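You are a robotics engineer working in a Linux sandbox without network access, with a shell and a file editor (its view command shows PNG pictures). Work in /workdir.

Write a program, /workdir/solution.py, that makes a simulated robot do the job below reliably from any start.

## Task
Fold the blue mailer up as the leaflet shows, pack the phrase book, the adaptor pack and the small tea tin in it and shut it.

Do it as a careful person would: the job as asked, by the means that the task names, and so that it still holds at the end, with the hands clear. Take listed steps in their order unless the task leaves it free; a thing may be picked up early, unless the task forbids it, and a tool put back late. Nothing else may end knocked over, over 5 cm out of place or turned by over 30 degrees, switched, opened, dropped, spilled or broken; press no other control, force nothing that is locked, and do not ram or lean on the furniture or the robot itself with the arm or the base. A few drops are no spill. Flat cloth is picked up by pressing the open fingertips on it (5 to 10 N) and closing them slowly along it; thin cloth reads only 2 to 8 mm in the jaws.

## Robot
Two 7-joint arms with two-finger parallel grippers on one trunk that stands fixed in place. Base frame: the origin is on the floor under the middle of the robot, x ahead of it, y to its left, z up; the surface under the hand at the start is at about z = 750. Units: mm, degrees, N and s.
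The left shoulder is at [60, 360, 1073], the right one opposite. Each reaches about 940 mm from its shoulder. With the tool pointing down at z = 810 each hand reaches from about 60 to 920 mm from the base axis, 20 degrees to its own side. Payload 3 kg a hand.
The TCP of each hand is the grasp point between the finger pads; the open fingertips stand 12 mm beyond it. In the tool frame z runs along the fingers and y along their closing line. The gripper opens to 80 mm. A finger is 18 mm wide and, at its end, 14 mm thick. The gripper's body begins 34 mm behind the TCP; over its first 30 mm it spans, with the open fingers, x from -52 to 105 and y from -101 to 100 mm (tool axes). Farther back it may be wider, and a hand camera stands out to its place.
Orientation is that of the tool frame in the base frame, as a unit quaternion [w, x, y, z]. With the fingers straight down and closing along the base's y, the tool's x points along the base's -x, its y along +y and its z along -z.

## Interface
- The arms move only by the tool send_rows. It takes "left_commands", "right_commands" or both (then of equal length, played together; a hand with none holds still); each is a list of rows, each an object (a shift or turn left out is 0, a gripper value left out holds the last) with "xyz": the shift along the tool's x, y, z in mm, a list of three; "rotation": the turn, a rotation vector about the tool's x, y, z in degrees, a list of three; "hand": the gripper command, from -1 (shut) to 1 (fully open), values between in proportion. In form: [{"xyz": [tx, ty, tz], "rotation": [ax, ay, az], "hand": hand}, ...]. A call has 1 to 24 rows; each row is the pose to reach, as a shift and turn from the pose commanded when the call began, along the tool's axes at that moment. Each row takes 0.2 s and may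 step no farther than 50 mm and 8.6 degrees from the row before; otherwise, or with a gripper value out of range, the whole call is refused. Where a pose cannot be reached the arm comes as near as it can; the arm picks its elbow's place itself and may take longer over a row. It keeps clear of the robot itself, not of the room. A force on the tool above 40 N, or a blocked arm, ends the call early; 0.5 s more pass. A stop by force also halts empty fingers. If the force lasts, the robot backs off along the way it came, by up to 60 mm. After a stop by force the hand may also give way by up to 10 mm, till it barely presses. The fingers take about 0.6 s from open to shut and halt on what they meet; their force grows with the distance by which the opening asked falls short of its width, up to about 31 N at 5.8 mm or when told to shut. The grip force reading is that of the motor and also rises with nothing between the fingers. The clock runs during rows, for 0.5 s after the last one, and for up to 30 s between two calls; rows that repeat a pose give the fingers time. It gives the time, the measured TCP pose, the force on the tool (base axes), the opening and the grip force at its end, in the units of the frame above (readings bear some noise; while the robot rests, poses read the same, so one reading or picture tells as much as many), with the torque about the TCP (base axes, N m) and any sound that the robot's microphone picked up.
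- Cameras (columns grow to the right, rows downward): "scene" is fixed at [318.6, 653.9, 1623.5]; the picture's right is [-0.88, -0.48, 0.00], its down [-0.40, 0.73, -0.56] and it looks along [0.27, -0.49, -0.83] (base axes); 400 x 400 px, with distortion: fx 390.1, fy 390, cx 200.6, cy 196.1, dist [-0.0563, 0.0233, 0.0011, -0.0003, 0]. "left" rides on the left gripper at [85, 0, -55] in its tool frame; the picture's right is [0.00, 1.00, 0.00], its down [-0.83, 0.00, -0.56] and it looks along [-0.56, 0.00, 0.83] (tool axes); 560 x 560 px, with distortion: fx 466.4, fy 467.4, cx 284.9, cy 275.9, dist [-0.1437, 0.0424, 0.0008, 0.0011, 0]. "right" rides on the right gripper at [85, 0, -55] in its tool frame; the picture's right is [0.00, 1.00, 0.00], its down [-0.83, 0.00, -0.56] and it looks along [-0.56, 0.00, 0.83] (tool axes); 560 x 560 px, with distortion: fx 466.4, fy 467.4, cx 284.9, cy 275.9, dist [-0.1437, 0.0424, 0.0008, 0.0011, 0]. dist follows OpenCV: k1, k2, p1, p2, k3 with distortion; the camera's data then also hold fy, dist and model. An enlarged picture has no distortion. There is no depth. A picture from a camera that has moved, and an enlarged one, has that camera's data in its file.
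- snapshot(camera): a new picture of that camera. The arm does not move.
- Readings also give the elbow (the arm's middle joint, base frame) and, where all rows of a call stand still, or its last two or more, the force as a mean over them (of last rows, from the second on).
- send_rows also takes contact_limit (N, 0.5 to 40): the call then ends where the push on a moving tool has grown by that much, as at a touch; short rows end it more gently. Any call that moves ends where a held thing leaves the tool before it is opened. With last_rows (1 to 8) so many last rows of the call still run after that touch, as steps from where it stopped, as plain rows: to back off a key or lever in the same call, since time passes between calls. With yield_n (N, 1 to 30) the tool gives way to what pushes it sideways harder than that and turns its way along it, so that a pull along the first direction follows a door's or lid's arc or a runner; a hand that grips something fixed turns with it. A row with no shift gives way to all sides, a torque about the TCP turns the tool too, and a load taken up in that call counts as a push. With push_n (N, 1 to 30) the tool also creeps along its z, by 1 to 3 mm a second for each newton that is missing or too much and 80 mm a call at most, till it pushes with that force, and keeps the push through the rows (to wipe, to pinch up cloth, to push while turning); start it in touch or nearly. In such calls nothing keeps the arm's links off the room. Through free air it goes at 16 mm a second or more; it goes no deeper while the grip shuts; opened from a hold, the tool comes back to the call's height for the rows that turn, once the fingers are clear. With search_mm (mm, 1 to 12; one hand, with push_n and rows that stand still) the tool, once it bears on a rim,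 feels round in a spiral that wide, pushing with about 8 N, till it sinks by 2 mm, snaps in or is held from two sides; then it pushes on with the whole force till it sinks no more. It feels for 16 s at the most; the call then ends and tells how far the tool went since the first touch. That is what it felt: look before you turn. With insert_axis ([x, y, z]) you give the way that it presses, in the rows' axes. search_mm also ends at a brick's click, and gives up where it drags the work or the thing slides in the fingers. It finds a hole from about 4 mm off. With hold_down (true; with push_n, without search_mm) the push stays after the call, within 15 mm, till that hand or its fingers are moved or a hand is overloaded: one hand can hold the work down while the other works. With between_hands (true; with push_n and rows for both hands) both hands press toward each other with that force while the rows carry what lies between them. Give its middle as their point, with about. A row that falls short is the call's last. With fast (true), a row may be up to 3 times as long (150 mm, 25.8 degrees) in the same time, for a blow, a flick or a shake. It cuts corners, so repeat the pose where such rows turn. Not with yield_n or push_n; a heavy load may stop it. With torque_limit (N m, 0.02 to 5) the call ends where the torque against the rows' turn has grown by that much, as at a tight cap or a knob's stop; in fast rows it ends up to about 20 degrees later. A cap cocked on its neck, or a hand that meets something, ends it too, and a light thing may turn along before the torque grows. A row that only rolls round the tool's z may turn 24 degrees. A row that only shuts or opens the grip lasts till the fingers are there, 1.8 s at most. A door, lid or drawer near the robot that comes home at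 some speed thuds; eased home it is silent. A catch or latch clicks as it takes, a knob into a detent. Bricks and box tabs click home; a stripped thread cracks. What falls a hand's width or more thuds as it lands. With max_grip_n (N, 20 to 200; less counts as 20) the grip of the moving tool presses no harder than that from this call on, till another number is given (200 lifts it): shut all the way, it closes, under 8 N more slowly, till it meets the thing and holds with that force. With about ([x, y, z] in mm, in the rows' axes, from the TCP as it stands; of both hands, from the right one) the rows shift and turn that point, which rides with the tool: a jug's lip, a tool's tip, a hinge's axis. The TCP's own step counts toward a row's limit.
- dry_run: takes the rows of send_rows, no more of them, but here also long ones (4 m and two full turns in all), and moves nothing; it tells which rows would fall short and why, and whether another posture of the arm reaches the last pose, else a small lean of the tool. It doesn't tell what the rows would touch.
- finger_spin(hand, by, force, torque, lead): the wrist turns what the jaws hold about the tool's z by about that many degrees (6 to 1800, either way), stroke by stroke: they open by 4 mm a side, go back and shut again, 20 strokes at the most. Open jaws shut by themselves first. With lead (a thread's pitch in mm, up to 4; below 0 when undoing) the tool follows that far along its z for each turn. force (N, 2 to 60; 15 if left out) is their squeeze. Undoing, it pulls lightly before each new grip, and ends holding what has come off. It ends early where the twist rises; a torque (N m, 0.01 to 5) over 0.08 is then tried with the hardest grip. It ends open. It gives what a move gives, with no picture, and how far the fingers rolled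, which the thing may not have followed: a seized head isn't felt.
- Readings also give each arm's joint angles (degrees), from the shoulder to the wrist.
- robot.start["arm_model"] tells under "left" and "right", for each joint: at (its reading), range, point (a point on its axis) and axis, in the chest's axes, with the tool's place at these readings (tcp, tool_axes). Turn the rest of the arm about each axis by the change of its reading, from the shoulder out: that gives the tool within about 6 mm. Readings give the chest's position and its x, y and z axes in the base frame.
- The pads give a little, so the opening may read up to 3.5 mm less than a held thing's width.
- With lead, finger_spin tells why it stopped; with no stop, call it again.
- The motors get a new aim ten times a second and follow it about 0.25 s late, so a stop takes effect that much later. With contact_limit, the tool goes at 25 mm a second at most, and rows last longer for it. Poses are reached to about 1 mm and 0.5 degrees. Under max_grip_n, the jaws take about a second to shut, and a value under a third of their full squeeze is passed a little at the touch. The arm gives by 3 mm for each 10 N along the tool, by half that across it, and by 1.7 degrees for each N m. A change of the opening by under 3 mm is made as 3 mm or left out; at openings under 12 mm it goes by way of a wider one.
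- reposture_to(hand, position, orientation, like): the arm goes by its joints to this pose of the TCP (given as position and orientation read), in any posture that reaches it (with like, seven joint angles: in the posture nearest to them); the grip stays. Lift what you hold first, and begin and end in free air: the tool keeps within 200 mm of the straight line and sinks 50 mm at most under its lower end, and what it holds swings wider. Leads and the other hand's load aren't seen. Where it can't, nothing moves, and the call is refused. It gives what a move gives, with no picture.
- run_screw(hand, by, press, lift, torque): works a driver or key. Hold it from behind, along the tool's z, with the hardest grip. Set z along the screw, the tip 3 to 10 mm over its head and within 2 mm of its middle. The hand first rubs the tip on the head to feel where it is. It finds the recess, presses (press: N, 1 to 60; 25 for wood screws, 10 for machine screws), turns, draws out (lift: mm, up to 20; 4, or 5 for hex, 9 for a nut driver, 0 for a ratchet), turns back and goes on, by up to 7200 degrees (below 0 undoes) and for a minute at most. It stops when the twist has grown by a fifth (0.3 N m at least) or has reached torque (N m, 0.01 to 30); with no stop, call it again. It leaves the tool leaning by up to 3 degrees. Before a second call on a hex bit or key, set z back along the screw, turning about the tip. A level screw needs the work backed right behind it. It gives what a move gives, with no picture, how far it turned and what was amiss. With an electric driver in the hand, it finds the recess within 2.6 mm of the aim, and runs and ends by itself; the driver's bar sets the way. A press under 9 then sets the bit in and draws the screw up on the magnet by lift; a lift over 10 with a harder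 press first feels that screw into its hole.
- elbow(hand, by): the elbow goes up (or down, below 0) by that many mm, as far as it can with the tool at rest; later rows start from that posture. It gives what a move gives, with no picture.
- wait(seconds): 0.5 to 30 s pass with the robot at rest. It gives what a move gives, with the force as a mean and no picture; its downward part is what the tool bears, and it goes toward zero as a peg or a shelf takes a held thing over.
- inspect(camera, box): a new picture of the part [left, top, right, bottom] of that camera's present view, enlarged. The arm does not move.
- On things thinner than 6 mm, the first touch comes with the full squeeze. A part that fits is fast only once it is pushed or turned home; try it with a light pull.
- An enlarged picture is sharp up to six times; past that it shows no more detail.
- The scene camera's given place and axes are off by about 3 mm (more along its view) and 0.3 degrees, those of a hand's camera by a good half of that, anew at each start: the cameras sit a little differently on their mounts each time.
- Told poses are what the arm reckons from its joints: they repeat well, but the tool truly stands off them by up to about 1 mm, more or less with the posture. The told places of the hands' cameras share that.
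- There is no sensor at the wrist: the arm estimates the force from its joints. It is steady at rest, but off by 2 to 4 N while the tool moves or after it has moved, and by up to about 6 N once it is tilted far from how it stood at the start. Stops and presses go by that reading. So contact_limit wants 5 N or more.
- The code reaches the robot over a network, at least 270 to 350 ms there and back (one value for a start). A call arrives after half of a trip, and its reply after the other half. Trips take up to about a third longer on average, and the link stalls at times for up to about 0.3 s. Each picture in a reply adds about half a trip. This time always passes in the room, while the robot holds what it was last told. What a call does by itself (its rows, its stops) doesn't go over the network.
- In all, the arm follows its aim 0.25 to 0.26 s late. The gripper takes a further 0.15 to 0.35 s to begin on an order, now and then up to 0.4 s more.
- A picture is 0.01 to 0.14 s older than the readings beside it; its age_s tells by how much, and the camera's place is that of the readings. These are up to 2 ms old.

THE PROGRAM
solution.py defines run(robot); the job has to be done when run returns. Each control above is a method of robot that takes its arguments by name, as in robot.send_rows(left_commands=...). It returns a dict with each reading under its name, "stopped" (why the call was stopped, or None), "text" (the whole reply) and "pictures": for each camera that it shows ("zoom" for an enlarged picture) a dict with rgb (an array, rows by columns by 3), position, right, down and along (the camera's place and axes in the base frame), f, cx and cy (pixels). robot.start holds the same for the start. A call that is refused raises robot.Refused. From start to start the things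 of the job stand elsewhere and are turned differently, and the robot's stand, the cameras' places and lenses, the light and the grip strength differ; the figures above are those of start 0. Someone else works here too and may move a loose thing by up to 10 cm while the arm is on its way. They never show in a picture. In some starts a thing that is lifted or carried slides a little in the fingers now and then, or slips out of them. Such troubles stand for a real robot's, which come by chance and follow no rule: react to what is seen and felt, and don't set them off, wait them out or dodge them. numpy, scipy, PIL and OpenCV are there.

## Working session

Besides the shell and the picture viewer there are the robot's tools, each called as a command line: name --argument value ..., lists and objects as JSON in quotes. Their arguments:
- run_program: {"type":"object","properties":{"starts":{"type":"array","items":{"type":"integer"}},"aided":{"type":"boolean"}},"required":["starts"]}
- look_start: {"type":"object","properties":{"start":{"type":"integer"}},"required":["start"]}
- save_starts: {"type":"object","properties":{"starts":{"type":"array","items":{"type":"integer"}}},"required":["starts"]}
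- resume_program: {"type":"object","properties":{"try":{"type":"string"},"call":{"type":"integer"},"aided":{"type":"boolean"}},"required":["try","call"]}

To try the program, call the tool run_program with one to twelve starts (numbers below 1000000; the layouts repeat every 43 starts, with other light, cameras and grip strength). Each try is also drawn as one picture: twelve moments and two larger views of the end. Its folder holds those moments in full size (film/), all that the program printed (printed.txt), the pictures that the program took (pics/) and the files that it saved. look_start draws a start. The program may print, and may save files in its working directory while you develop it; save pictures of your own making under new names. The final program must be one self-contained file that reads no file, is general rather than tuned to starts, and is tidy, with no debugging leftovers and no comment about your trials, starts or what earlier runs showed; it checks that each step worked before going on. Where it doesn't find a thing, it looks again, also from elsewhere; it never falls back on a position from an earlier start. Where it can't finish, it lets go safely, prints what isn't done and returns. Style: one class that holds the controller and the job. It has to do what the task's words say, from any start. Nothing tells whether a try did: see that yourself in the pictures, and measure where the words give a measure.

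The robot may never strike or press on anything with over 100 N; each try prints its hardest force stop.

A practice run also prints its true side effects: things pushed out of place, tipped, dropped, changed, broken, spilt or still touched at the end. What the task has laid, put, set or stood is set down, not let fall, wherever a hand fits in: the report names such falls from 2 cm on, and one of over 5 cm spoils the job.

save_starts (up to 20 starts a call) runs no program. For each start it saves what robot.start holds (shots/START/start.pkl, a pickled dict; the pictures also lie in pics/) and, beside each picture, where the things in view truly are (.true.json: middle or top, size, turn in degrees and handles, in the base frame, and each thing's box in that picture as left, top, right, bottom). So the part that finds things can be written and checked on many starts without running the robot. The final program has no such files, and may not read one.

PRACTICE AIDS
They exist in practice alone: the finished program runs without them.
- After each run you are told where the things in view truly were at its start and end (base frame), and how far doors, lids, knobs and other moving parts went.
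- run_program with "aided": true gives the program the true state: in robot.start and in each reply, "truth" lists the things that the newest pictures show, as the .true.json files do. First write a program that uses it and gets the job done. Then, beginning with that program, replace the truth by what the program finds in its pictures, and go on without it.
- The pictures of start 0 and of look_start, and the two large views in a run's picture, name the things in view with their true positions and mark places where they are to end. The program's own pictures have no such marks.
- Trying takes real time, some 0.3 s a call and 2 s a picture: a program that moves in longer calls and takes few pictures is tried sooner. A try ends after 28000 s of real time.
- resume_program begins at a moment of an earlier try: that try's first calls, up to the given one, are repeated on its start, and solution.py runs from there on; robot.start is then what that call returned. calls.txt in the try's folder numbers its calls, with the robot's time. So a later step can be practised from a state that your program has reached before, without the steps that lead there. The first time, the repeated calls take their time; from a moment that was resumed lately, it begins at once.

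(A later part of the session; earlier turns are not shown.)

```bash
cd /workdir && wc -l src/*.py && cat src/g_lid.py && cat tmp/hk_shut.py && cat tmp/scan.sh
```

```text
  151 src/a_head.py
  155 src/b_motion.py
  210 src/c_vision.py
  102 src/d_look.py
  126 src/e_hold.py
  272 src/f_fold.py
  137 src/g_lid.py
  117 src/h_pack.py
   91 src/y_run.py
  125 src/z_dev.py
 1486 total
    # ------------------------------------------------------------------ lid

    def roll_wing(self, hand):
        """Pinch a wing of the lid and roll it inward about its crease."""
        if hand == 'right':
            self.clamp_against(hand)
        else:
            self.clamp_for_lid()
        s, lid = SIDES[hand], self.state['back'] + self.state['lid']

        def pose(angle):
            along = s * X * cos(angle) + rising(lid + 90) * sin(angle)
            R = tool_axes(-rising(lid) * cos(25) - along * sin(25), along * cos(25) - rising(lid) * sin(25))
            return self.at(LID_HINGE + s * 82 * X + 80 * rising(lid) + 34 * along, R, TCP)

        first = self.state[f'{hand} wing']
        self.hover(hand, self.drawn_back(pose(first), 70), width=40)
        self.move(hand, pose(first), step=15)
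        self.pinch(hand, 'wing')
        self.expect({f'{hand} wing': 64, 'lid': self.state['lid']})
        self.move(hand, *map(pose, sweep(first, 112, 20)))
        self.wait(4)
        self.move(hand, *map(pose, sweep(112, 70, 6)))
        self.grip(hand, 20)
        self.move(hand, self.drawn_back(pose(70), 110))
        self.look(hand, focus=(0, 50, 30))

    def clamp_for_lid(self):
        if self.holding['right'] != ('front', 42):
            self.let_go('right')
            self.let_go('left')
            self.look('left', 'right')
            self.clamp('right', 42, 16)
            self.look('left', focus=(0, 50, 30))

    def roll_tuck(self):
        """Pinch the tuck and fold it far over, letting the lid lean back to make room for the hand."""
        self.clamp_for_lid()

        def pose(lid, tuck, back=0):
            point = LID_HINGE - 50 * X + LID_LENGTH * rising(lid) + (48 + back) * rising(lid + tuck)
            return self.at(point, tool_axes(-rising(lid + tuck), -X) @ rotation(Y * -18), TCP)

        lid, tuck = self.state['back'] + self.state['lid'], self.state['tuck']
        self.hover('left', pose(lid, tuck + 20, 60), width=50)
        self.move('left', pose(lid, tuck + 8, 20), pose(lid, tuck), step=15)
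        self.pinch('left', 'tuck')
        self.expect({'lid': -30, 'tuck': 71})
        stations = np.array([(lid, tuck), (60, max(tuck, 50)), (40, 95), (22, 123)])
        self.move('left', *(pose(*angles) for a, b in zip(stations, stations[1:]) for angles in sweep(a, b, 8)))
        self.wait(5)
        self.move('left', *(pose(*angles) for angles in sweep(stations[-1], (75, 72), 11)))
        self.wait(2)
        self.grip('left', 20)
        self.move('left', pose(75, 72, 50), self.shifted(pose(75, 72, 50), -60, 0, 40))
        self.look('left', focus=(0, 50, 30))

    def beside_lid(self, hand, lid, depth, width, gap=0):
        """Jaws from the side, one finger behind the lid and one in front of its wing."""
        s, along, inward = SIDES[hand], rising(lid), rising(lid + 90)
        middle = -s * X * cos(17) + inward * sin(17)
        across = inward * cos(17) + s * X * sin(17)
        R = tool_axes(middle * sin(72) - along * cos(72), -along * sin(72) - middle * cos(72))
        point = LID_HINGE + s * (82 - depth) * X + 68 * along - inward * (HALF + gap) + across * width / 2
        return self.at(point, R, TIP, width)

    def set_wings(self):
        """Fold both wings till they stay square, and swing the lid forward by them."""
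        self.let_go('right')
        self.look('left', 'right', focus=(0, 50, 30))
        lid = self.state['back'] + self.state['lid']

        def both(stations, down=0):
            return {hand: [self.shifted(self.beside_lid(hand, *station), 0, 0, -down) for station in stations]
                    for hand in SIDES}

        def outside(hand, lid):
            s, pose = SIDES[hand], self.beside_lid(hand, lid, -45, 40, 6)
            high = Pose(self.shifted(pose, s * 40, -20, 110).p, self.at(TCP, aim(90 - 90 * s, 30)).R, 40)
            return [high, self.shifted(pose, s * 20, 0, 50), pose]

        for hand in SIDES:
            self.hover(hand, *outside(hand, lid))
        self.expect({'left wing': 95, 'right wing': 95, 'lid': 22})
        self.move_both(both([(lid, depth, 40, 6) for depth in np.linspace(-40, 28, 12)]))
        self.move_both(both([(lid, 28, width, gap) for width, gap in ((36, 4), (32, 2), (28, 1), (24, 0), (20, 0),
                                                                      (16, 0), (16, 0))]))
        self.move_both(both([(angle, 28, 16) for angle in sweep(lid, 138, 18)], down=3))
        self.wait(4)
        self.move_both(both([(angle, 28, 16) for angle in sweep(138, 114, 6)], down=1))
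        self.move_both(both([(114, *station) for station in ((28, 24, 1), (28, 30, 3), (10, 32, 4), (-45, 32, 6))]),
                       step=10)
        self.move_both({hand: outside(hand, 114)[1::-1] for hand in SIDES})
        self.look('left', 'right', focus=(0, 20, 30))

    def astride_tuck(self, lid, tuck):
        """Jaws round the tuck's crease: one fingertip on the tuck, the other on or above the lid."""
        half = (180 - tuck) / 2
        width = 56 * sin(half) + CARD * cos(half)
        pointing = max(lid + 180 - half, 270)
        point = LID_HINGE + LID_LENGTH * rising(lid) + 28 * rising(lid + tuck) + HALF * rising(lid + tuck - 90)
        return self.over_lid(point + rising(pointing + 90) * width / 2, pointing, width)

    def over_lid(self, point, pointing, width):
        down = rising(pointing)
        return self.at(point, tool_axes(down * sin(80) - X * cos(80), X * sin(80) + down * cos(80)), TIP, width)

    def shut(self):
        """Steer the tuck in behind the front wall and press the lid home; the left hand backs the box."""
        lid, tuck = min(self.state['back'] + self.state['lid'], 134), self.state['tuck']

        def backstop(gap, z):
            return self.at((-15, 58 + gap, z), aim(90, 36), (-8.5, 0, 11), 60)

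        def pressing(lid, width, half):
            pointing = lid + 180 - half
            point = LID_HINGE + (LID_LENGTH - 28) * rising(lid) + HALF * rising(lid - 90)
            return self.over_lid(point - rising(pointing + 90) * width / 2, pointing, width)

        self.park('right')
        self.hover('left', self.at((-150, 130, 200), aim(150, 30)), backstop(40, 120), backstop(10, 40))
        self.holding['left'] = 'behind'
        self.move('left', backstop(0.5, 40), step=3)
        first = self.astride_tuck(lid, tuck)
        self.hover('right', self.shifted(first, 0, 0, 90), self.shifted(first, 0, 0, 15))
        self.expect({'lid': 90, 'tuck': 88})
        stations = np.array([(lid, tuck), (136, 88), (140, 122), (165, 122)])
        self.move('right', first, step=4)
        for a, b in zip(stations, stations[1:]):
            self.move('right', *(self.astride_tuck(*angles) for angles in sweep(a, b, 10)))
        self.move('right', *(pressing(165, *jaws) for jaws in sweep((30, 29), (42, 66), 7)))
        self.move('right', *(pressing(angle, 42, min(angle - 100, 78)) for angle in sweep(165, 187, 8)))
        self.move('right', self.shifted(self.target['right'], 0, 0, 90))
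        self.let_go('left')
        self.move('left', self.at((-150, 130, 200), aim(150, 30)))
        self.look('left', 'right')

globals().update({k:G[k] for k in 'aim rising sin cos tool_axes sweep LID_HINGE LID_LENGTH HALF CARD X TIP SIDES OTHER'.split()})
def go():
    self=c
    c.work_x=kw.get('X',465); c.locked={'left','right'}; c.packed=set(G['GIFTS'])
    c.state.update(x=c.work_x,y=kw.get('Y',210),yaw=kw.get('yaw',-90),front=89,back=90,lid=23,tuck=72,**{f'{h} {p}':90 for h in c.locked for p in G['SIDE_PARTS']},**{'left wing':95,'right wing':95})
    c.look('left','right')
    B=kw.get('B','left'); H=OTHER[B]; s=SIDES[H]; lean=kw.get('lean',36); roll=kw.get('roll',0); out=kw.get('out',10); P0=kw.get('P0',270)
    def over(point,pointing,width):
        down=rising(pointing)
        return self.at(point+s*kw.get('xw',0)*X, tool_axes(down*cos(out)-s*X*sin(out), s*X*cos(out)+down*sin(out)), TIP, width)
    def astride(lid,tuck):
        half=(180-tuck)/2; width=56*sin(half)+CARD*cos(half); pointing=max(lid+180-half,P0)
        point=LID_HINGE+LID_LENGTH*rising(lid)+28*rising(lid+tuck)+HALF*rising(lid+tuck-90)
        return over(point+rising(pointing+90)*width/2,pointing,width)
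    def backstop(gap,z):
        R=G['rotation'](G['Y']*-s*roll)@(aim(90,lean) if lean>0 else aim(-90,lean))
        return self.at((-s*kw.get('xb',15),58+gap,z),R,(-8.5*np.sign(lean),0,11),kw.get('w',60))
    self.park(H)
    self.hover(B,self.at((-s*150,130,200),aim(90+s*60 if lean>0 else -90-s*60,30*np.sign(lean))),backstop(40,120),backstop(10,40))
    self.move(B,backstop(.5,40),step=3)
    self.hover(H,self.shifted(astride(113,72),0,0,90),self.shifted(astride(113,72),0,0,15))
    st=np.array([(113,72),(136,88),(140,122),(165,122)])
    self.expect({'lid':90,'tuck':88})
    for a,b in zip(st,st[1:]):
        self.move(H,*(astride(*x) for x in sweep(a,b,5)))
    print('   q',*(','.join('%.0f'%v for v in np.degrees(F.q[h])) for h in F.q))
c.run=go
#!/bin/bash
# scan.sh hook "args1" "args2" ...
h=$1; shift; i=0
for a in "$@"; do i=$((i+1)); (echo "== $a"; python /workdir/tmp/dry.py arm=25 lim=2 $a "hook='$h'" | grep -v ^time | sed 's/<<module>:[0-9]*//; s/<go:[0-9]*//' | cut -c1-170) > /workdir/tmp/d_$i.txt & [ $((i%2)) = 0 ] && wait; done; wait
for k in $(seq $i); do cat /workdir/tmp/d_$k.txt; done
```

```bash
cd /workdir && cat src/a_*.py src/b_*.py
```

```text
"""Fold the blue mailer, pack the three gifts in it and shut it.

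The mailer is kept as a model of hinged panels that is fitted to the hand cameras' pictures
before and after every step. Its frame has the origin on the table under the middle of the floor,
x along the length and y toward the lid. Units are mm, degrees and N.
"""
from collections import namedtuple
from contextlib import suppress

import cv2
import numpy as np
from scipy.spatial.transform import Rotation

TABLE = 750.0
TRAY = TABLE + 4
CARD = 2.9
HALF = CARD / 2
FINGER = 14.5
SIDES = {'left': -1, 'right': 1}
OTHER = {'left': 'right', 'right': 'left'}
SIDE_PARTS = 'wall', 'top', 'inner', 'front ear', 'back ear'
X, Y, Z = np.eye(3)
TIP = (0, 0, 12)
TCP = (0, 0, 0)
CAMERA_PLACE = np.array([85.0, 0.0, -55.0])
CAMERA_TILT = 34
PIXELS, FOCAL, COARSE = 600, 450.0, 4
LID_HINGE = np.array([0.0, 56.5, 60.4])
LID_LENGTH = 109.5
WORK_Y = 210

Pose = namedtuple('Pose', 'p R width', defaults=[None])
Panel = namedtuple('Panel', 'parent hinge axis outline')
View = namedtuple('View', 'hand origin axes rgb blue known evidence')
Gift = namedtuple('Gift', 'width height channels pattern slot')

# A pattern lists patches (x, y, half width, half length, shade); one without a length is a disc.
# A slot gives x and z in the mailer and the hand's tilt that keeps the gripper off the near wall.
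GIFTS = {
    'phrase book': Gift(52, 16, (0, 1), [(0, 0, 31, 44, 0), (0, 0, 26, 39, 1), (0, -12, 26, 2.2, 0),
                                         (0, 4.5, 20, 4, 0.6)], (32, 3, 9)),
    'adaptor pack': Gift(40, 18, (0, 1, 2), [(0, 0, 22, 33, 0.6), (0, 0, 20, 31, 1), (0, -9, 12, 0, 0.82),
                                             (-5, -8.7, 2, 0, 0.1), (5, -8.7, 2, 0, 0.1), (0, 22, 8.5, 2, 0.65),
                                             (0, 15.3, 15, 2, 0.65)], (-34, 3, -9)),
    'small tea tin': Gift(48, 13, (1,), [(0, 0, 31, 0, 0), (0, 0, 24, 0, 1), (0, 0, 12, 0, 0.65)], (28, 19, 0)),
}


def vec(*values):
    return np.array(values, float)


def sin(angle):
    return np.sin(np.radians(angle))


def cos(angle):
    return np.cos(np.radians(angle))


def polar(angle):
    return vec(cos(angle), sin(angle))


def rising(angle):
    """Direction in the mailer's y-z plane, from +y upward."""
    return vec(0, cos(angle), sin(angle))


def rotation(turn):
    """Matrix of a rotation vector."""
    return cv2.Rodrigues(np.radians(turn))[0]


def turn_of(R):
    return Rotation.from_matrix(R).as_rotvec(degrees=True)


def aim(camera, lean=0, side=0):
    """Fingers down, the camera toward an azimuth; the hand leans that way, then sideways."""
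    return rotation(Z * camera) @ rotation(Y * lean) @ rotation(X * side) @ np.diag([1.0, -1, -1])


def tool_axes(z, x):
    return np.column_stack([x, np.cross(z, x), z])


def sweep(first, last, count):
    """Evenly spaced values after the first, up to the last."""
    return np.linspace(first, last, count + 1)[1:]


def make_panels():
    """The flat blank: every panel with its parent, its crease and its outline."""
    def mirrored(half):
        return half + [(-x, y) for x, y in reversed(half)]

    panels = {
        'floor': Panel(None, None, None, mirrored([(93, -56.5), (93, 56.5)])),
        'front': Panel('floor', -56.5 * Y, -X, mirrored([(91, -114), (91, -56.5)])),
        'back': Panel('floor', 56.5 * Y, X, mirrored([(91, 56.5), (91, 115.5)])),
        'lid': Panel('back', 115.5 * Y, X, mirrored([(83, 115.5), (83, 225)])),
        'tuck': Panel('lid', 225 * Y, X, mirrored(
            [(77.5, 225), (77.5, 256), (75, 266), (70.5, 272), (64, 276), (56, 277.8)])),
    }
    ear = [(90, 59.5), (138.5, 59.5), (142.5, 63.5), (142.5, 97), (118, 110.7), (90, 112.7)]
    flaps = {
        'front ear': ('front', [(x, -y) for x, y in ear]),
        'back ear': ('back', ear),
        'wall': ('floor', [(93, -58), (152, -58), (152, 58), (93, 58)]),
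        'top': ('{} wall', [(152, -53.5), (159, -53.5), (159, 53.5), (152, 53.5)]),
        'inner': ('{} top', [(159, -53.5), (215, -50.5), (215, 50.5), (159, 53.5)]),
        'wing': ('lid', [(82, 118), (100, 124.3), (110, 133.5), (131.5, 163.5), (131.5, 201), (82, 219.5)]),
    }
    for side, s in SIDES.items():
        for name, (parent, outline) in flaps.items():
            panels[f'{side} {name}'] = Panel(parent.format(side), s * outline[0][0] * X, -s * Y,
                                             [(s * x, y) for x, y in outline])
    return panels


def panel_edges(name):
    """Start, end and outward normal of each edge of a panel."""
    corners = np.array(PANELS[name].outline, float)
    for a, b in zip(corners, np.roll(corners, -1, axis=0)):
        out = vec(b[1] - a[1], a[0] - b[0]) / np.linalg.norm(b - a)
        yield a, b, out * np.sign(out @ (a - corners.mean(axis=0)))


def make_rim():
    """Points along all edges: their panel, place, outward normal and whether the edge is cut."""
    points = []
    for index, name in enumerate(PANELS):
        creases = [p for key, p in PANELS.items() if p.parent and name in (key, p.parent)]
        for a, b, out in panel_edges(name):
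            cut = not any(all(abs(np.cross(vec(*end, 0) - p.hinge, p.axis)[2]) < 1.5 for end in (a, b))
                          for p in creases)
            count = int(np.linalg.norm(b - a) / 4)
            points += [(index, vec(*(a + (b - a) * (i + 0.5) / count), HALF), vec(*out, 0), cut)
                       for i in range(count)]
    return [np.array(column) for column in zip(*points)]


PANELS = make_panels()
JOINTS = list(PANELS)[1:]
CORNERS = [np.array([(x, y, HALF) for x, y in panel.outline]) for panel in PANELS.values()]
BOUNDS = [np.array([(*out, -out @ a) for a, _, out in panel_edges(name)]) for name in PANELS]
RIM_PANEL, RIM_POINT, RIM_OUT, RIM_CUT = make_rim()
MOUNT = {hand: [f'{hand} camera {i}' for i in range(6)] for hand in SIDES}


class MailerJob:
    """The controller of both arms and the job that they do."""

    def __init__(self, robot):
        self.robot = robot
        self.reading = robot.start
        self.target = {hand: self.measured(hand) for hand in SIDES}
        self.state = dict.fromkeys(['x', 'y', 'yaw', *JOINTS, *MOUNT['left'], *MOUNT['right']], 0.0)
        self.unsure = set()
        self.mount_doubt = 2.0
        self.holding = dict.fromkeys(SIDES)
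        self.locked = set()
        self.packed = set()
        self.taken_at = None
        self.heard = ''
        self.work_x = None
        self.troubled = False

    # ------------------------------------------------------------------ moving

    def measured(self, hand):
        w, x, y, z = self.reading[f'{hand}_orientation']
        return Pose(vec(*self.reading[f'{hand}_position']),
                    Rotation.from_quat([x, y, z, w]).as_matrix(), self.reading[f'{hand}_width'])

    def settle(self, hand):
        """Count the next rows from where the hand really is."""
        self.target[hand] = self.measured(hand)

    def place(self):
        """The mailer's origin and axes in the base frame."""
        return vec(self.state['x'], self.state['y'], TABLE), rotation(Z * self.state['yaw'])

    def at(self, point, R, tip=TIP, width=None):
        """The pose that puts a point of the tool on a point of the mailer's frame."""
        origin, heading = self.place()
        return Pose(origin + heading @ (vec(*point) - R @ vec(*tip)), heading @ R, width)

    def shifted(self, pose, *shift):
        return pose._replace(p=pose.p + self.place()[1] @ vec(*shift))

    @staticmethod
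    def drawn_back(pose, distance):
        return pose._replace(p=pose.p - distance * pose.R[:, 2])

    @staticmethod
    def path(start, goal, step):
        """Poses of the rows from start to goal, which close in slowly on the table."""
        turn = turn_of(start.R.T @ goal.R)
        width = start.width if goal.width is None else goal.width

        def between(f):
            return Pose(start.p + (goal.p - start.p) * f, start.R @ rotation(turn * f),
                        start.width + (width - start.width) * f)

        def height(f):
            p, R, w = between(f)
            return p[2] + 12 * R[2, 2] - 7 * abs(R[2, 0]) - (w / 2 + FINGER) * abs(R[2, 1]) - TABLE

        count = np.ceil(max(1, np.linalg.norm(goal.p - start.p) / step, np.linalg.norm(turn) / 8))
        poses, done = [], 0.0
        while done < 1 - 1e-9:
            ahead, now = min(1.0, done + 1 / count), height(done)
            while height(ahead) < 12 and now - height(ahead) > max(3, 0.6 * (now - 3)):
                ahead = done + (ahead - done) * 0.7
            poses.append(between(ahead))
            done = ahead
        return [pose if goal.width is not None else pose._replace(width=None) for pose in poses]

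    def plan(self, ways, step):
        """For each row, the pose of every hand that moves; the hands pass their waypoints together."""
        last, rows = dict(self.target), []
        for i in range(max(map(len, ways.values()))):
            goals = {hand: way[min(i, len(way) - 1)] for hand, way in ways.items()}
            legs = {hand: self.path(last[hand], goal, step) for hand, goal in goals.items()}
            rows += [{hand: leg[min(k, len(leg) - 1)] for hand, leg in legs.items()}
                     for k in range(max(map(len, legs.values())))]
            for hand, goal in goals.items():
                last[hand] = goal if goal.width is not None else goal._replace(width=last[hand].width)
        return rows

    def row(self, hand, pose):
        p, R, _ = self.target[hand]
        row = {'xyz': (R.T @ (pose.p - p)).tolist(), 'rotation': turn_of(R.T @ pose.R).tolist()}
        if pose.width is not None:
            row['hand'] = float(np.clip(pose.width / 40 - 1, -1, 1))
        return row

    def move_both(self, ways, step=40, **limits):
        """Play the waypoints of one hand or both; raise RuntimeError where a hand is stopped."""
        rows, restarts = self.plan(ways, step), 0
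        while rows:
            batch, rows = rows[:24], rows[24:]
            self.reading = self.robot.send_rows(
                **{f'{hand}_commands': [self.row(hand, poses[hand]) for poses in batch] for hand in ways},
                **limits)
            stopped, text = self.reading['stopped'], self.reading['text']
            self.heard += ''.join(line for line in text.splitlines() if 'heard' in line)
            if stopped and 'held thing left' in stopped and restarts < 4:
                restarts += 1
                rest = batch[int(stopped.split('row ')[1].split()[0]) - 1:] + rows
                for hand in ways:
                    self.settle(hand)
                rows = self.plan({hand: [poses[hand] for poses in rest] for hand in ways}, step)
            elif stopped or 'short by' in text:
                for hand in SIDES:
                    self.settle(hand)
                raise RuntimeError(stopped or 'a pose is out of reach')
            else:
                for hand in ways:
                    widths = [poses[hand].width for poses in batch if poses[hand].width is not None]
                    width = widths[-1] if widths else self.target[hand].width
                    self.target[hand] = batch[-1][hand]._replace(width=width)

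    def move(self, hand, *way, width=None, **options):
        """Move one hand; a width given here is asked from the first row on."""
        if width is not None:
            self.target[hand] = self.target[hand]._replace(width=width)
            way = [pose._replace(width=width) for pose in way]
        self.move_both({hand: way}, **options)

    def hover(self, hand, *way, **options):
        """Move through free air, ready for exact work from there."""
        self.move(hand, *way, **options)
        width = self.target[hand].width
        self.target[hand] = self.measured(hand)._replace(width=width)

    def feel(self, hand, pose):
        """Go toward a pose till something is touched; tell how far short of it the hand stays."""
        with suppress(RuntimeError):
            self.move(hand, pose, step=5, contact_limit=8)
        return np.linalg.norm(pose.p - self.measured(hand).p)

    def unwind(self, hand):
        """Where the rows have twisted the arm, bring it back to its plain posture with the elbow on top."""
        if max(map(abs, self.reading[f'{hand}_joint angles'][2:5:2])) > 70:
            self.reading = self.robot.reposture_to(
                hand=hand, position=self.reading[f'{hand}_position'],
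                orientation=self.reading[f'{hand}_orientation'], like=[20, 0, 0, 130, 0, 60, 0])
        if abs(sin(self.reading[f'{hand}_joint angles'][1:3]).prod()) > 0.12:
            self.reading = self.robot.elbow(hand=hand, by=300)
        self.settle(hand)

    def grip(self, hand, width, force=200):
        self.move(hand, self.target[hand], width=width, max_grip_n=force)
        return self.reading[f'{hand}_width']

    def pinch(self, hand, what):
        """Shut the jaws on one layer of card."""
        if not 1.2 < self.grip(hand, 0) < 5:
            raise RuntimeError(f'the {hand} hand missed the {what}')

    def wait(self, seconds):
        self.reading = self.robot.wait(seconds=seconds)
```

```bash
cd /workdir && cat src/c_*.py src/d_*.py
```

```text
    # ------------------------------------------------------------------ seeing the mailer

    @staticmethod
    def frames(state):
        """Axes and origins that carry each panel from the flat blank into the base frame."""
        placed = {'floor': (rotation(Z * state['yaw']), vec(state['x'], state['y'], TABLE))}
        for name in JOINTS:
            panel = PANELS[name]
            R, t = placed[panel.parent]
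            if state[name]:
                hinge, bend = panel.hinge + HALF * Z, rotation(panel.axis * state[name])
                R, t = R @ bend, R @ (hinge - bend @ hinge) + t
            placed[name] = R, t
        return [np.array(column) for column in zip(*placed.values())]

    @staticmethod
    def camera(view, state):
        """Place and axes of a view, with what is known of the camera's seat on its mount."""
        error = vec(*(state[key] for key in MOUNT[view.hand]))
        return view.origin + view.axes @ error[:3], view.axes @ rotation(error[3:])

    def project(self, view, state, points):
        origin, axes = self.camera(view, state)
        local = (points - origin) @ axes
        return FOCAL * local[..., :2] / np.maximum(local[..., 2:], 1) + (PIXELS - 1) / 2

    @staticmethod
    def rays(axes, pixels):
        flat = (pixels - (PIXELS - 1) / 2) / FOCAL
        rays = np.concatenate([flat, np.ones_like(flat[..., :1])], axis=-1) @ axes.T
        return rays / np.linalg.norm(rays, axis=-1, keepdims=True)

    @staticmethod
    def sample(image, pixels):
        pixels = pixels.astype(np.float32)
        return cv2.remap(image, pixels[..., 0], pixels[..., 1], cv2.INTER_LINEAR)

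    def robot_shapes(self, viewer):
        """Capsules round the parts of the robot that a hand's camera may see."""
        for hand in SIDES:
            p, R, width = self.measured(hand)
            parts = [((0, s * (width / 2 + 7), 5), (0, s * (width / 2 + 14), -34), 16) for s in (-1, 1)]
            if hand != viewer:
                parts += [((0, -78, -58), (0, 78, -58), 34), ((0, -75, -90), (0, 75, -90), 36),
                          ((-35, 0, -62), (92, 0, -62), 28), ((0, 0, -110), (0, 0, -230), 62)]
                yield p - 220 * R[:, 2], vec(*self.reading[f'{hand}_elbow']), 110
            for a, b, radius in parts:
                yield p + R @ vec(*a), p + R @ vec(*b), radius

    def picture(self, hand):
        """A picture without distortion, scaled so that the table is white."""
        shot = self.robot.snapshot(camera=hand)['pictures'][hand]
        lens = np.array([[shot['f'], 0, shot['cx']], [0, shot['fy'], shot['cy']], [0, 0, 1]])
        pinhole = np.array([[FOCAL, 0, (PIXELS - 1) / 2], [0, FOCAL, (PIXELS - 1) / 2], [0, 0, 1]])
        maps = cv2.initUndistortRectifyMap(lens, vec(*shot['dist']), None, pinhole, (PIXELS, PIXELS),
                                           cv2.CV_32FC1)
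        rgb = cv2.remap(np.float32(shot['rgb']), *maps, cv2.INTER_LINEAR)
        known = cv2.remap(np.ones(shot['rgb'].shape[:2], np.float32), *maps, cv2.INTER_LINEAR) > 0.99

        origin = vec(*shot['position'])
        axes = np.column_stack([shot['right'], shot['down'], shot['along']])
        small = PIXELS // COARSE
        rays = self.rays(axes, np.dstack(np.mgrid[:small, :small][::-1]) * COARSE + (COARSE - 1) / 2)
        hidden = np.zeros((small, small), bool)
        for a, b, radius in self.robot_shapes(hand):
            for centre in np.linspace(a, b, int(np.linalg.norm(b - a) / radius * 3) + 2) - origin:
                along = np.maximum(rays @ centre, 0)
                hidden |= centre @ centre - along ** 2 < radius ** 2
        known &= ~hidden.repeat(COARSE, axis=0).repeat(COARSE, axis=1)

        red = rgb[..., 0][known]
        rgb /= np.median(rgb[known][red >= np.percentile(red, 70)], axis=0)
        smooth = cv2.GaussianBlur(rgb, (0, 0), 0.6)
        tint = (smooth[..., 2] - smooth[..., 0]) / (smooth[..., 2] + smooth[..., 0] + 0.12)
        blue = np.clip((tint - 0.08) / 0.22, 0, 1)
        vote = np.where(known, np.maximum(2 * blue - 1, -np.clip(smooth[..., 0] / 0.3, 0, 1)), 0)
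        evidence = cv2.resize(np.float32(vote), (small, small), interpolation=cv2.INTER_AREA)
        return View(hand, origin, axes, rgb, blue, np.float32(known), evidence)

    def silhouette(self, view, state, frames):
        corners = np.concatenate([c @ R.T + t for c, R, t in zip(CORNERS, *frames)])
        pixels = (self.project(view, state, corners) - (COARSE - 1) / 2) / COARSE
        pixels = np.int32(np.round(np.clip(pixels, -500, 500) * 16))
        mask, first = np.zeros(view.evidence.shape, np.uint8), 0
        for panel in CORNERS:
            cv2.fillConvexPoly(mask, pixels[first:first + len(panel)], 1, shift=4)
            first += len(panel)
        return mask

    def overlap(self, views, state):
        frames = self.frames(state)
        return sum(float(view.evidence[self.silhouette(view, state, frames) > 0].sum()) for view in views)

    def search(self, views, start, spread):
        """The state within the spread whose silhouette covers the most blue and the least else."""
        def merit(state):
            strayed = sum(((state[key] - start[key]) / width) ** 2 for key, width in spread.items())
            return self.overlap(views, state) - 25 * strayed

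        moves = [{key: width} for key, width in spread.items()]
        moves += [{key: width / 2, PANELS[key].parent: -width / 4} for key, width in spread.items()
                  if key in JOINTS and PANELS[key].parent in spread and width > 10]
        best = start
        for scale, count in ((1, 17), (0.5, 9), (0.25, 7), (0.12, 7)):
            for move in moves:
                best = max(({**best, **{key: best[key] + f * by for key, by in move.items()}}
                            for f in np.linspace(-scale, scale, count)), key=merit)
        return best

    @staticmethod
    def depth(frames, origin, rays):
        """How far each ray goes before it meets a panel."""
        nearest = np.full(len(rays), np.inf)
        for bounds, R, t in zip(BOUNDS, *frames):
            start, along = (origin - t) @ R, rays @ R
            reach = (HALF - start[2]) / np.where(abs(along[:, 2]) < 1e-6, 1e-6, along[:, 2])
            flat = start[:2] + along[:, :2] * reach[:, None]
            hit = (reach > 0) & (flat @ bounds[:, :2].T + bounds[:, 2] < 0).all(axis=1)
            nearest = np.where(hit, np.minimum(nearest, reach), nearest)
        return nearest

    def match_edges(self, view, state, reach):
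        """Pair the rim points that should show as the end of the blue with such ends in the picture."""
        frames = self.frames(state)
        origin, axes = self.camera(view, state)
        R, t = frames[0][RIM_PANEL], frames[1][RIM_PANEL]
        normal, out = R[:, :, 2], np.einsum('nij,nj->ni', R, RIM_OUT)
        sight = np.einsum('nij,nj->ni', R, RIM_POINT) + t - origin
        distance = np.linalg.norm(sight, axis=1)
        facing = -(sight * normal).sum(axis=1) / distance
        local = RIM_POINT + np.outer(np.sign(facing), HALF * Z)
        points = np.einsum('nij,nj->ni', R, local) + t

        pixel = self.project(view, state, points)
        along = self.project(view, state, points + np.cross(normal, out)) - pixel
        across = along[:, ::-1] * (1, -1) / (np.linalg.norm(along, axis=1, keepdims=True) + 1e-9)
        outward = ((self.project(view, state, points + out) - pixel) * across).sum(axis=1)
        across *= np.sign(outward)[:, None]
        cut_face = self.project(view, state, points - normal * np.sign(facing)[:, None] * CARD) - pixel
        shows_cut = RIM_CUT & ((cut_face * across).sum(axis=1) > 1.8)
        alone = np.all([np.isinf(self.depth(frames, origin, self.rays(axes, pixel + by * across)))
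                        for by in (1.5, 5)], axis=0)
        wrapped = [list(PANELS).index(f'{side} {part}') for side in self.locked for part in SIDE_PARTS[2:]]
        in_sight = (self.depth(frames, origin, self.rays(axes, pixel)) > distance - 8) & ~np.isin(RIM_PANEL, wrapped)

        offsets = np.arange(-reach - 1.5, reach + 1.6, 0.5)
        lines = pixel[:, None] + across[:, None] * offsets[:, None]
        usable = (in_sight & (alone | shows_cut) & (abs(outward) > 0.15)
                  & (self.sample(view.known, lines).min(axis=1) > 0.9))
        blue = self.sample(view.blue, lines)
        drop, offsets = blue[:, :-6] - blue[:, 6:], offsets[3:-3]
        peak = offsets[np.argmax(drop * np.exp(-0.5 * (offsets / reach) ** 2), axis=1)]
        weight = np.clip(drop, 0, 1) ** 2 * (abs(offsets - peak[:, None]) <= 2.5)
        offset = weight @ offsets / (weight.sum(axis=1) + 1e-9)
        found = usable & (weight.max(axis=1) > 0.2)
        return dict(panel=RIM_PANEL[found], local=local[found], across=across[found],
                    goal=(pixel + across * offset[:, None])[found], usable=usable,
                    close=found & (abs(offset) < 1.8), alone=alone)

    def refine(self, views, start, prior, sigma):
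        """Fit the model's edges to the pictures; also tell what share of its outline was found."""
        def misses(state):
            R, t = self.frames(state)
            return np.concatenate([
                ((self.project(view, state, np.einsum('nij,nj->ni', R[m['panel']], m['local'])
                               + t[m['panel']]) - m['goal']) * m['across']).sum(axis=1)
                for view, m in zip(views, matches)])

        state, stiffness = dict(start), 1 / vec(*sigma.values()) ** 2
        for reach in (9, 7, 5, 4, 3, 3):
            matches = [self.match_edges(view, state, reach) for view in views]
            miss = misses(state)
            slope = np.column_stack([(misses({**state, key: state[key] + 0.05}) - miss) / 0.05
                                     for key in sigma])
            strayed, change = vec(*(state[key] - prior[key] for key in sigma)), np.zeros(len(sigma))
            for _ in range(4):
                weighted = slope.T / (1 + ((miss + slope @ change) / (0.3 * reach)) ** 2) / 4
                change = -np.linalg.solve(weighted @ slope + np.diag(stiffness),
                                          weighted @ miss + stiffness * strayed)
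            state.update({key: state[key] + by for key, by in zip(sigma, change)})
        found = sum((m['close'] & m['alone']).sum() for m in matches)
        return state, found / max(sum((m['usable'] & m['alone']).sum() for m in matches), 60)

    def fit(self, views, start, shift=8, unsure=()):
        """The state that explains the pictures best, near a guess, and the share of outline found."""
        loose = [key for key in JOINTS if key in self.loose_joints()]
        spread = {'x': shift, 'y': shift, 'yaw': shift / 3, **{key: 90 for key in loose if key in unsure}}
        sigma = {'x': 10, 'y': 10, 'yaw': 5, **{key: 25 if key in unsure else 3 for key in loose}}
        for view in views:
            sigma.update(zip(MOUNT[view.hand], self.mount_doubt * vec(1, 1, 1, 0.1, 0.1, 0.1)))
        rough = self.search(views, start, spread)
        prior = {**start, 'x': rough['x'], 'y': rough['y'], 'yaw': rough['yaw']}
        return max((self.refine(views, guess, prior, sigma) for guess in (start, rough)),
                   key=lambda result: result[1])

    def refit(self, views):
        """Fit the mailer where the largest blue patch lies, turned any way."""
        view = max(views, key=lambda v: (v.evidence > 0).sum())
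        count, _, stats, centres = cv2.connectedComponentsWithStats(np.uint8(view.evidence > 0))
        if count < 2:
            return self.state, 0
        origin, axes = self.camera(view, self.state)
        ray = self.rays(axes, centres[1 + np.argmax(stats[1:, cv2.CC_STAT_AREA])] * COARSE)
        x, y, _ = origin + ray * (TABLE - origin[2]) / min(ray[2], -0.2)
        guesses = [self.search(views, {**self.state, 'x': x, 'y': y, 'yaw': self.state['yaw'] + turn},
                               {'x': 160, 'y': 160, 'yaw': 30}) for turn in range(-180, 180, 30)]
        guesses.sort(key=lambda state: -self.overlap(views, state))
        return max((self.fit(views, guess, 20, self.unsure) for guess in guesses[:2]),
                   key=lambda result: result[1])

    def expect(self, angles):
        """Note how the creases should now stand; the next look checks them."""
        self.state.update(angles)
        self.unsure |= set(angles)

    def adopt(self, state):
        self.state.update({key: state[key] for key in ['x', 'y', *JOINTS]},
                          yaw=(state['yaw'] + 225) % 360 - 225)
        self.unsure = set()

    @staticmethod
    def viewpoint(target, camera, lean=0, distance=390):
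        """The pose from which a hand's camera looks at a point of the base frame."""
        R = aim(camera, lean)
        sight = R @ vec(-sin(CAMERA_TILT), 0, cos(CAMERA_TILT))
        return Pose(target - distance * sight - R @ CAMERA_PLACE, R, 80)

    def overhead(self, hand, x, y, distance=460):
        self.move(hand, self.viewpoint(vec(x, y, TABLE), 180, -CAMERA_TILT, distance))
        self.unwind(hand)
        return self.picture(hand)

    def park(self, hand):
        """Take a hand aside, out of the other one's way."""
        self.let_go(hand)
        self.move(hand, Pose(vec(430, WORK_Y - 400 * SIDES[hand], TABLE + 270), aim(-90 * SIDES[hand]), 80))
        self.unwind(hand)

    def look(self, *hands, focus=(0, 20, 0)):
        """Bring the model up to date from the hands' own sides; search anew where it doesn't fit."""
        for distance in (410, 440, 470):
            target = self.at(focus, np.eye(3), TCP).p
            self.move_both({hand: [self.viewpoint(target, -90 * SIDES[hand], 10, distance)] for hand in hands})
            for hand in hands:
                self.unwind(hand)
            views = [self.picture(hand) for hand in hands]
            fits = [self.fit(views, self.state, unsure=self.unsure)]
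            if fits[0][1] < 0.75:
                fits += [self.refit(views), self.fit(views, fits[0][0], 20, self.loose_joints())]
            state, share = max(fits, key=lambda result: result[1])
            moved = np.hypot(state['x'] - self.state['x'], state['y'] - self.state['y'])
            if share > 0.55:
                self.adopt(state)
                if moved < 50:
                    return
        raise RuntimeError('the mailer does not show as expected')

    def loose_joints(self):
        """The creases that have been worked on and that no locked side holds."""
        fixed = {f'{side} {part}' for side in self.locked for part in SIDE_PARTS}
        if self.locked:
            fixed |= {'front', 'back'}
        return {key for key in JOINTS if self.state[key] or key in self.unsure} - fixed

    def find_blank(self):
        """Look down on the table till the flat blank is found; give that picture."""
        spots = [(self.state['x'], self.state['y'])] if self.state['x'] else []
        for spot in spots + [(500, 130), (500, 350), (520, -60), (680, 130)]:
            view = self.overhead('left', *spot)
            state, share = self.refit([view])
            if share > 0.7:
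                self.adopt(state)
                return view
        raise RuntimeError('no flat blue mailer is in sight')

    def top_view(self, view, image, centre, half, z, scale=1.0):
        """An image of the view laid on a level plane; rows run along the base's x, columns along y."""
        steps = np.arange(-half * scale, half * scale + 1) / scale
        x, y = np.meshgrid(centre[0] + steps, centre[1] + steps, indexing='ij')
        return self.sample(image, self.project(view, self.state, np.dstack([x, y, np.full_like(x, z)])))

    def choose_work_place(self):
        """Find the table's edge and the first obstacle behind the blank; the work goes between them."""
        middle, half = np.clip(self.state['x'], 450, 620), 320
        view = self.overhead('left', middle, WORK_Y, 480)
        blank = self.silhouette(view, self.state, self.frames(self.state))
        blank = cv2.dilate(blank, np.ones((7, 7), np.uint8)).repeat(COARSE, axis=0).repeat(COARSE, axis=1)
        light, known, blank = (self.top_view(view, np.float32(image), (middle, WORK_Y), half, TABLE)
                               for image in (np.log(view.rgb[..., 1] + 0.05), view.known, blank))
        light = cv2.GaussianBlur(light, (0, 0), 1.2)
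        known = cv2.erode(known, np.ones((13, 13), np.uint8)) > 0.9
        step = abs(np.roll(light, 3, axis=0) - np.roll(light, -3, axis=0))
        blocked = (~known | (step > 0.12) & (blank < 0.1))[:, half - 110:half + 110]
        near = middle - np.percentile(np.argmax(blocked[half::-1], axis=0), 50)
        far = middle + np.percentile(np.argmax(blocked[half:], axis=0), 25)
        self.work_x = max(near + 110, min(465, far - 290))

    def calibrate(self):
        """Find how the hand cameras sit on their mounts, from two views each of the flat blank."""
        views = []
        for hand in SIDES:
            self.park(OTHER[hand])
            target = self.at((0, 60 - 30 * SIDES[hand], 0), np.eye(3), TCP).p
            for camera, lean in ((180, -15), (-90 * SIDES[hand], 10)):
                self.hover(hand, self.viewpoint(target, camera, lean, 380))
                views.append(self.picture(hand))
        state, share = self.fit(views, self.state)
        if share < 0.85:
            raise RuntimeError('the views of the blank disagree')
        self.state.update(state)
        self.mount_doubt = 0.4
```

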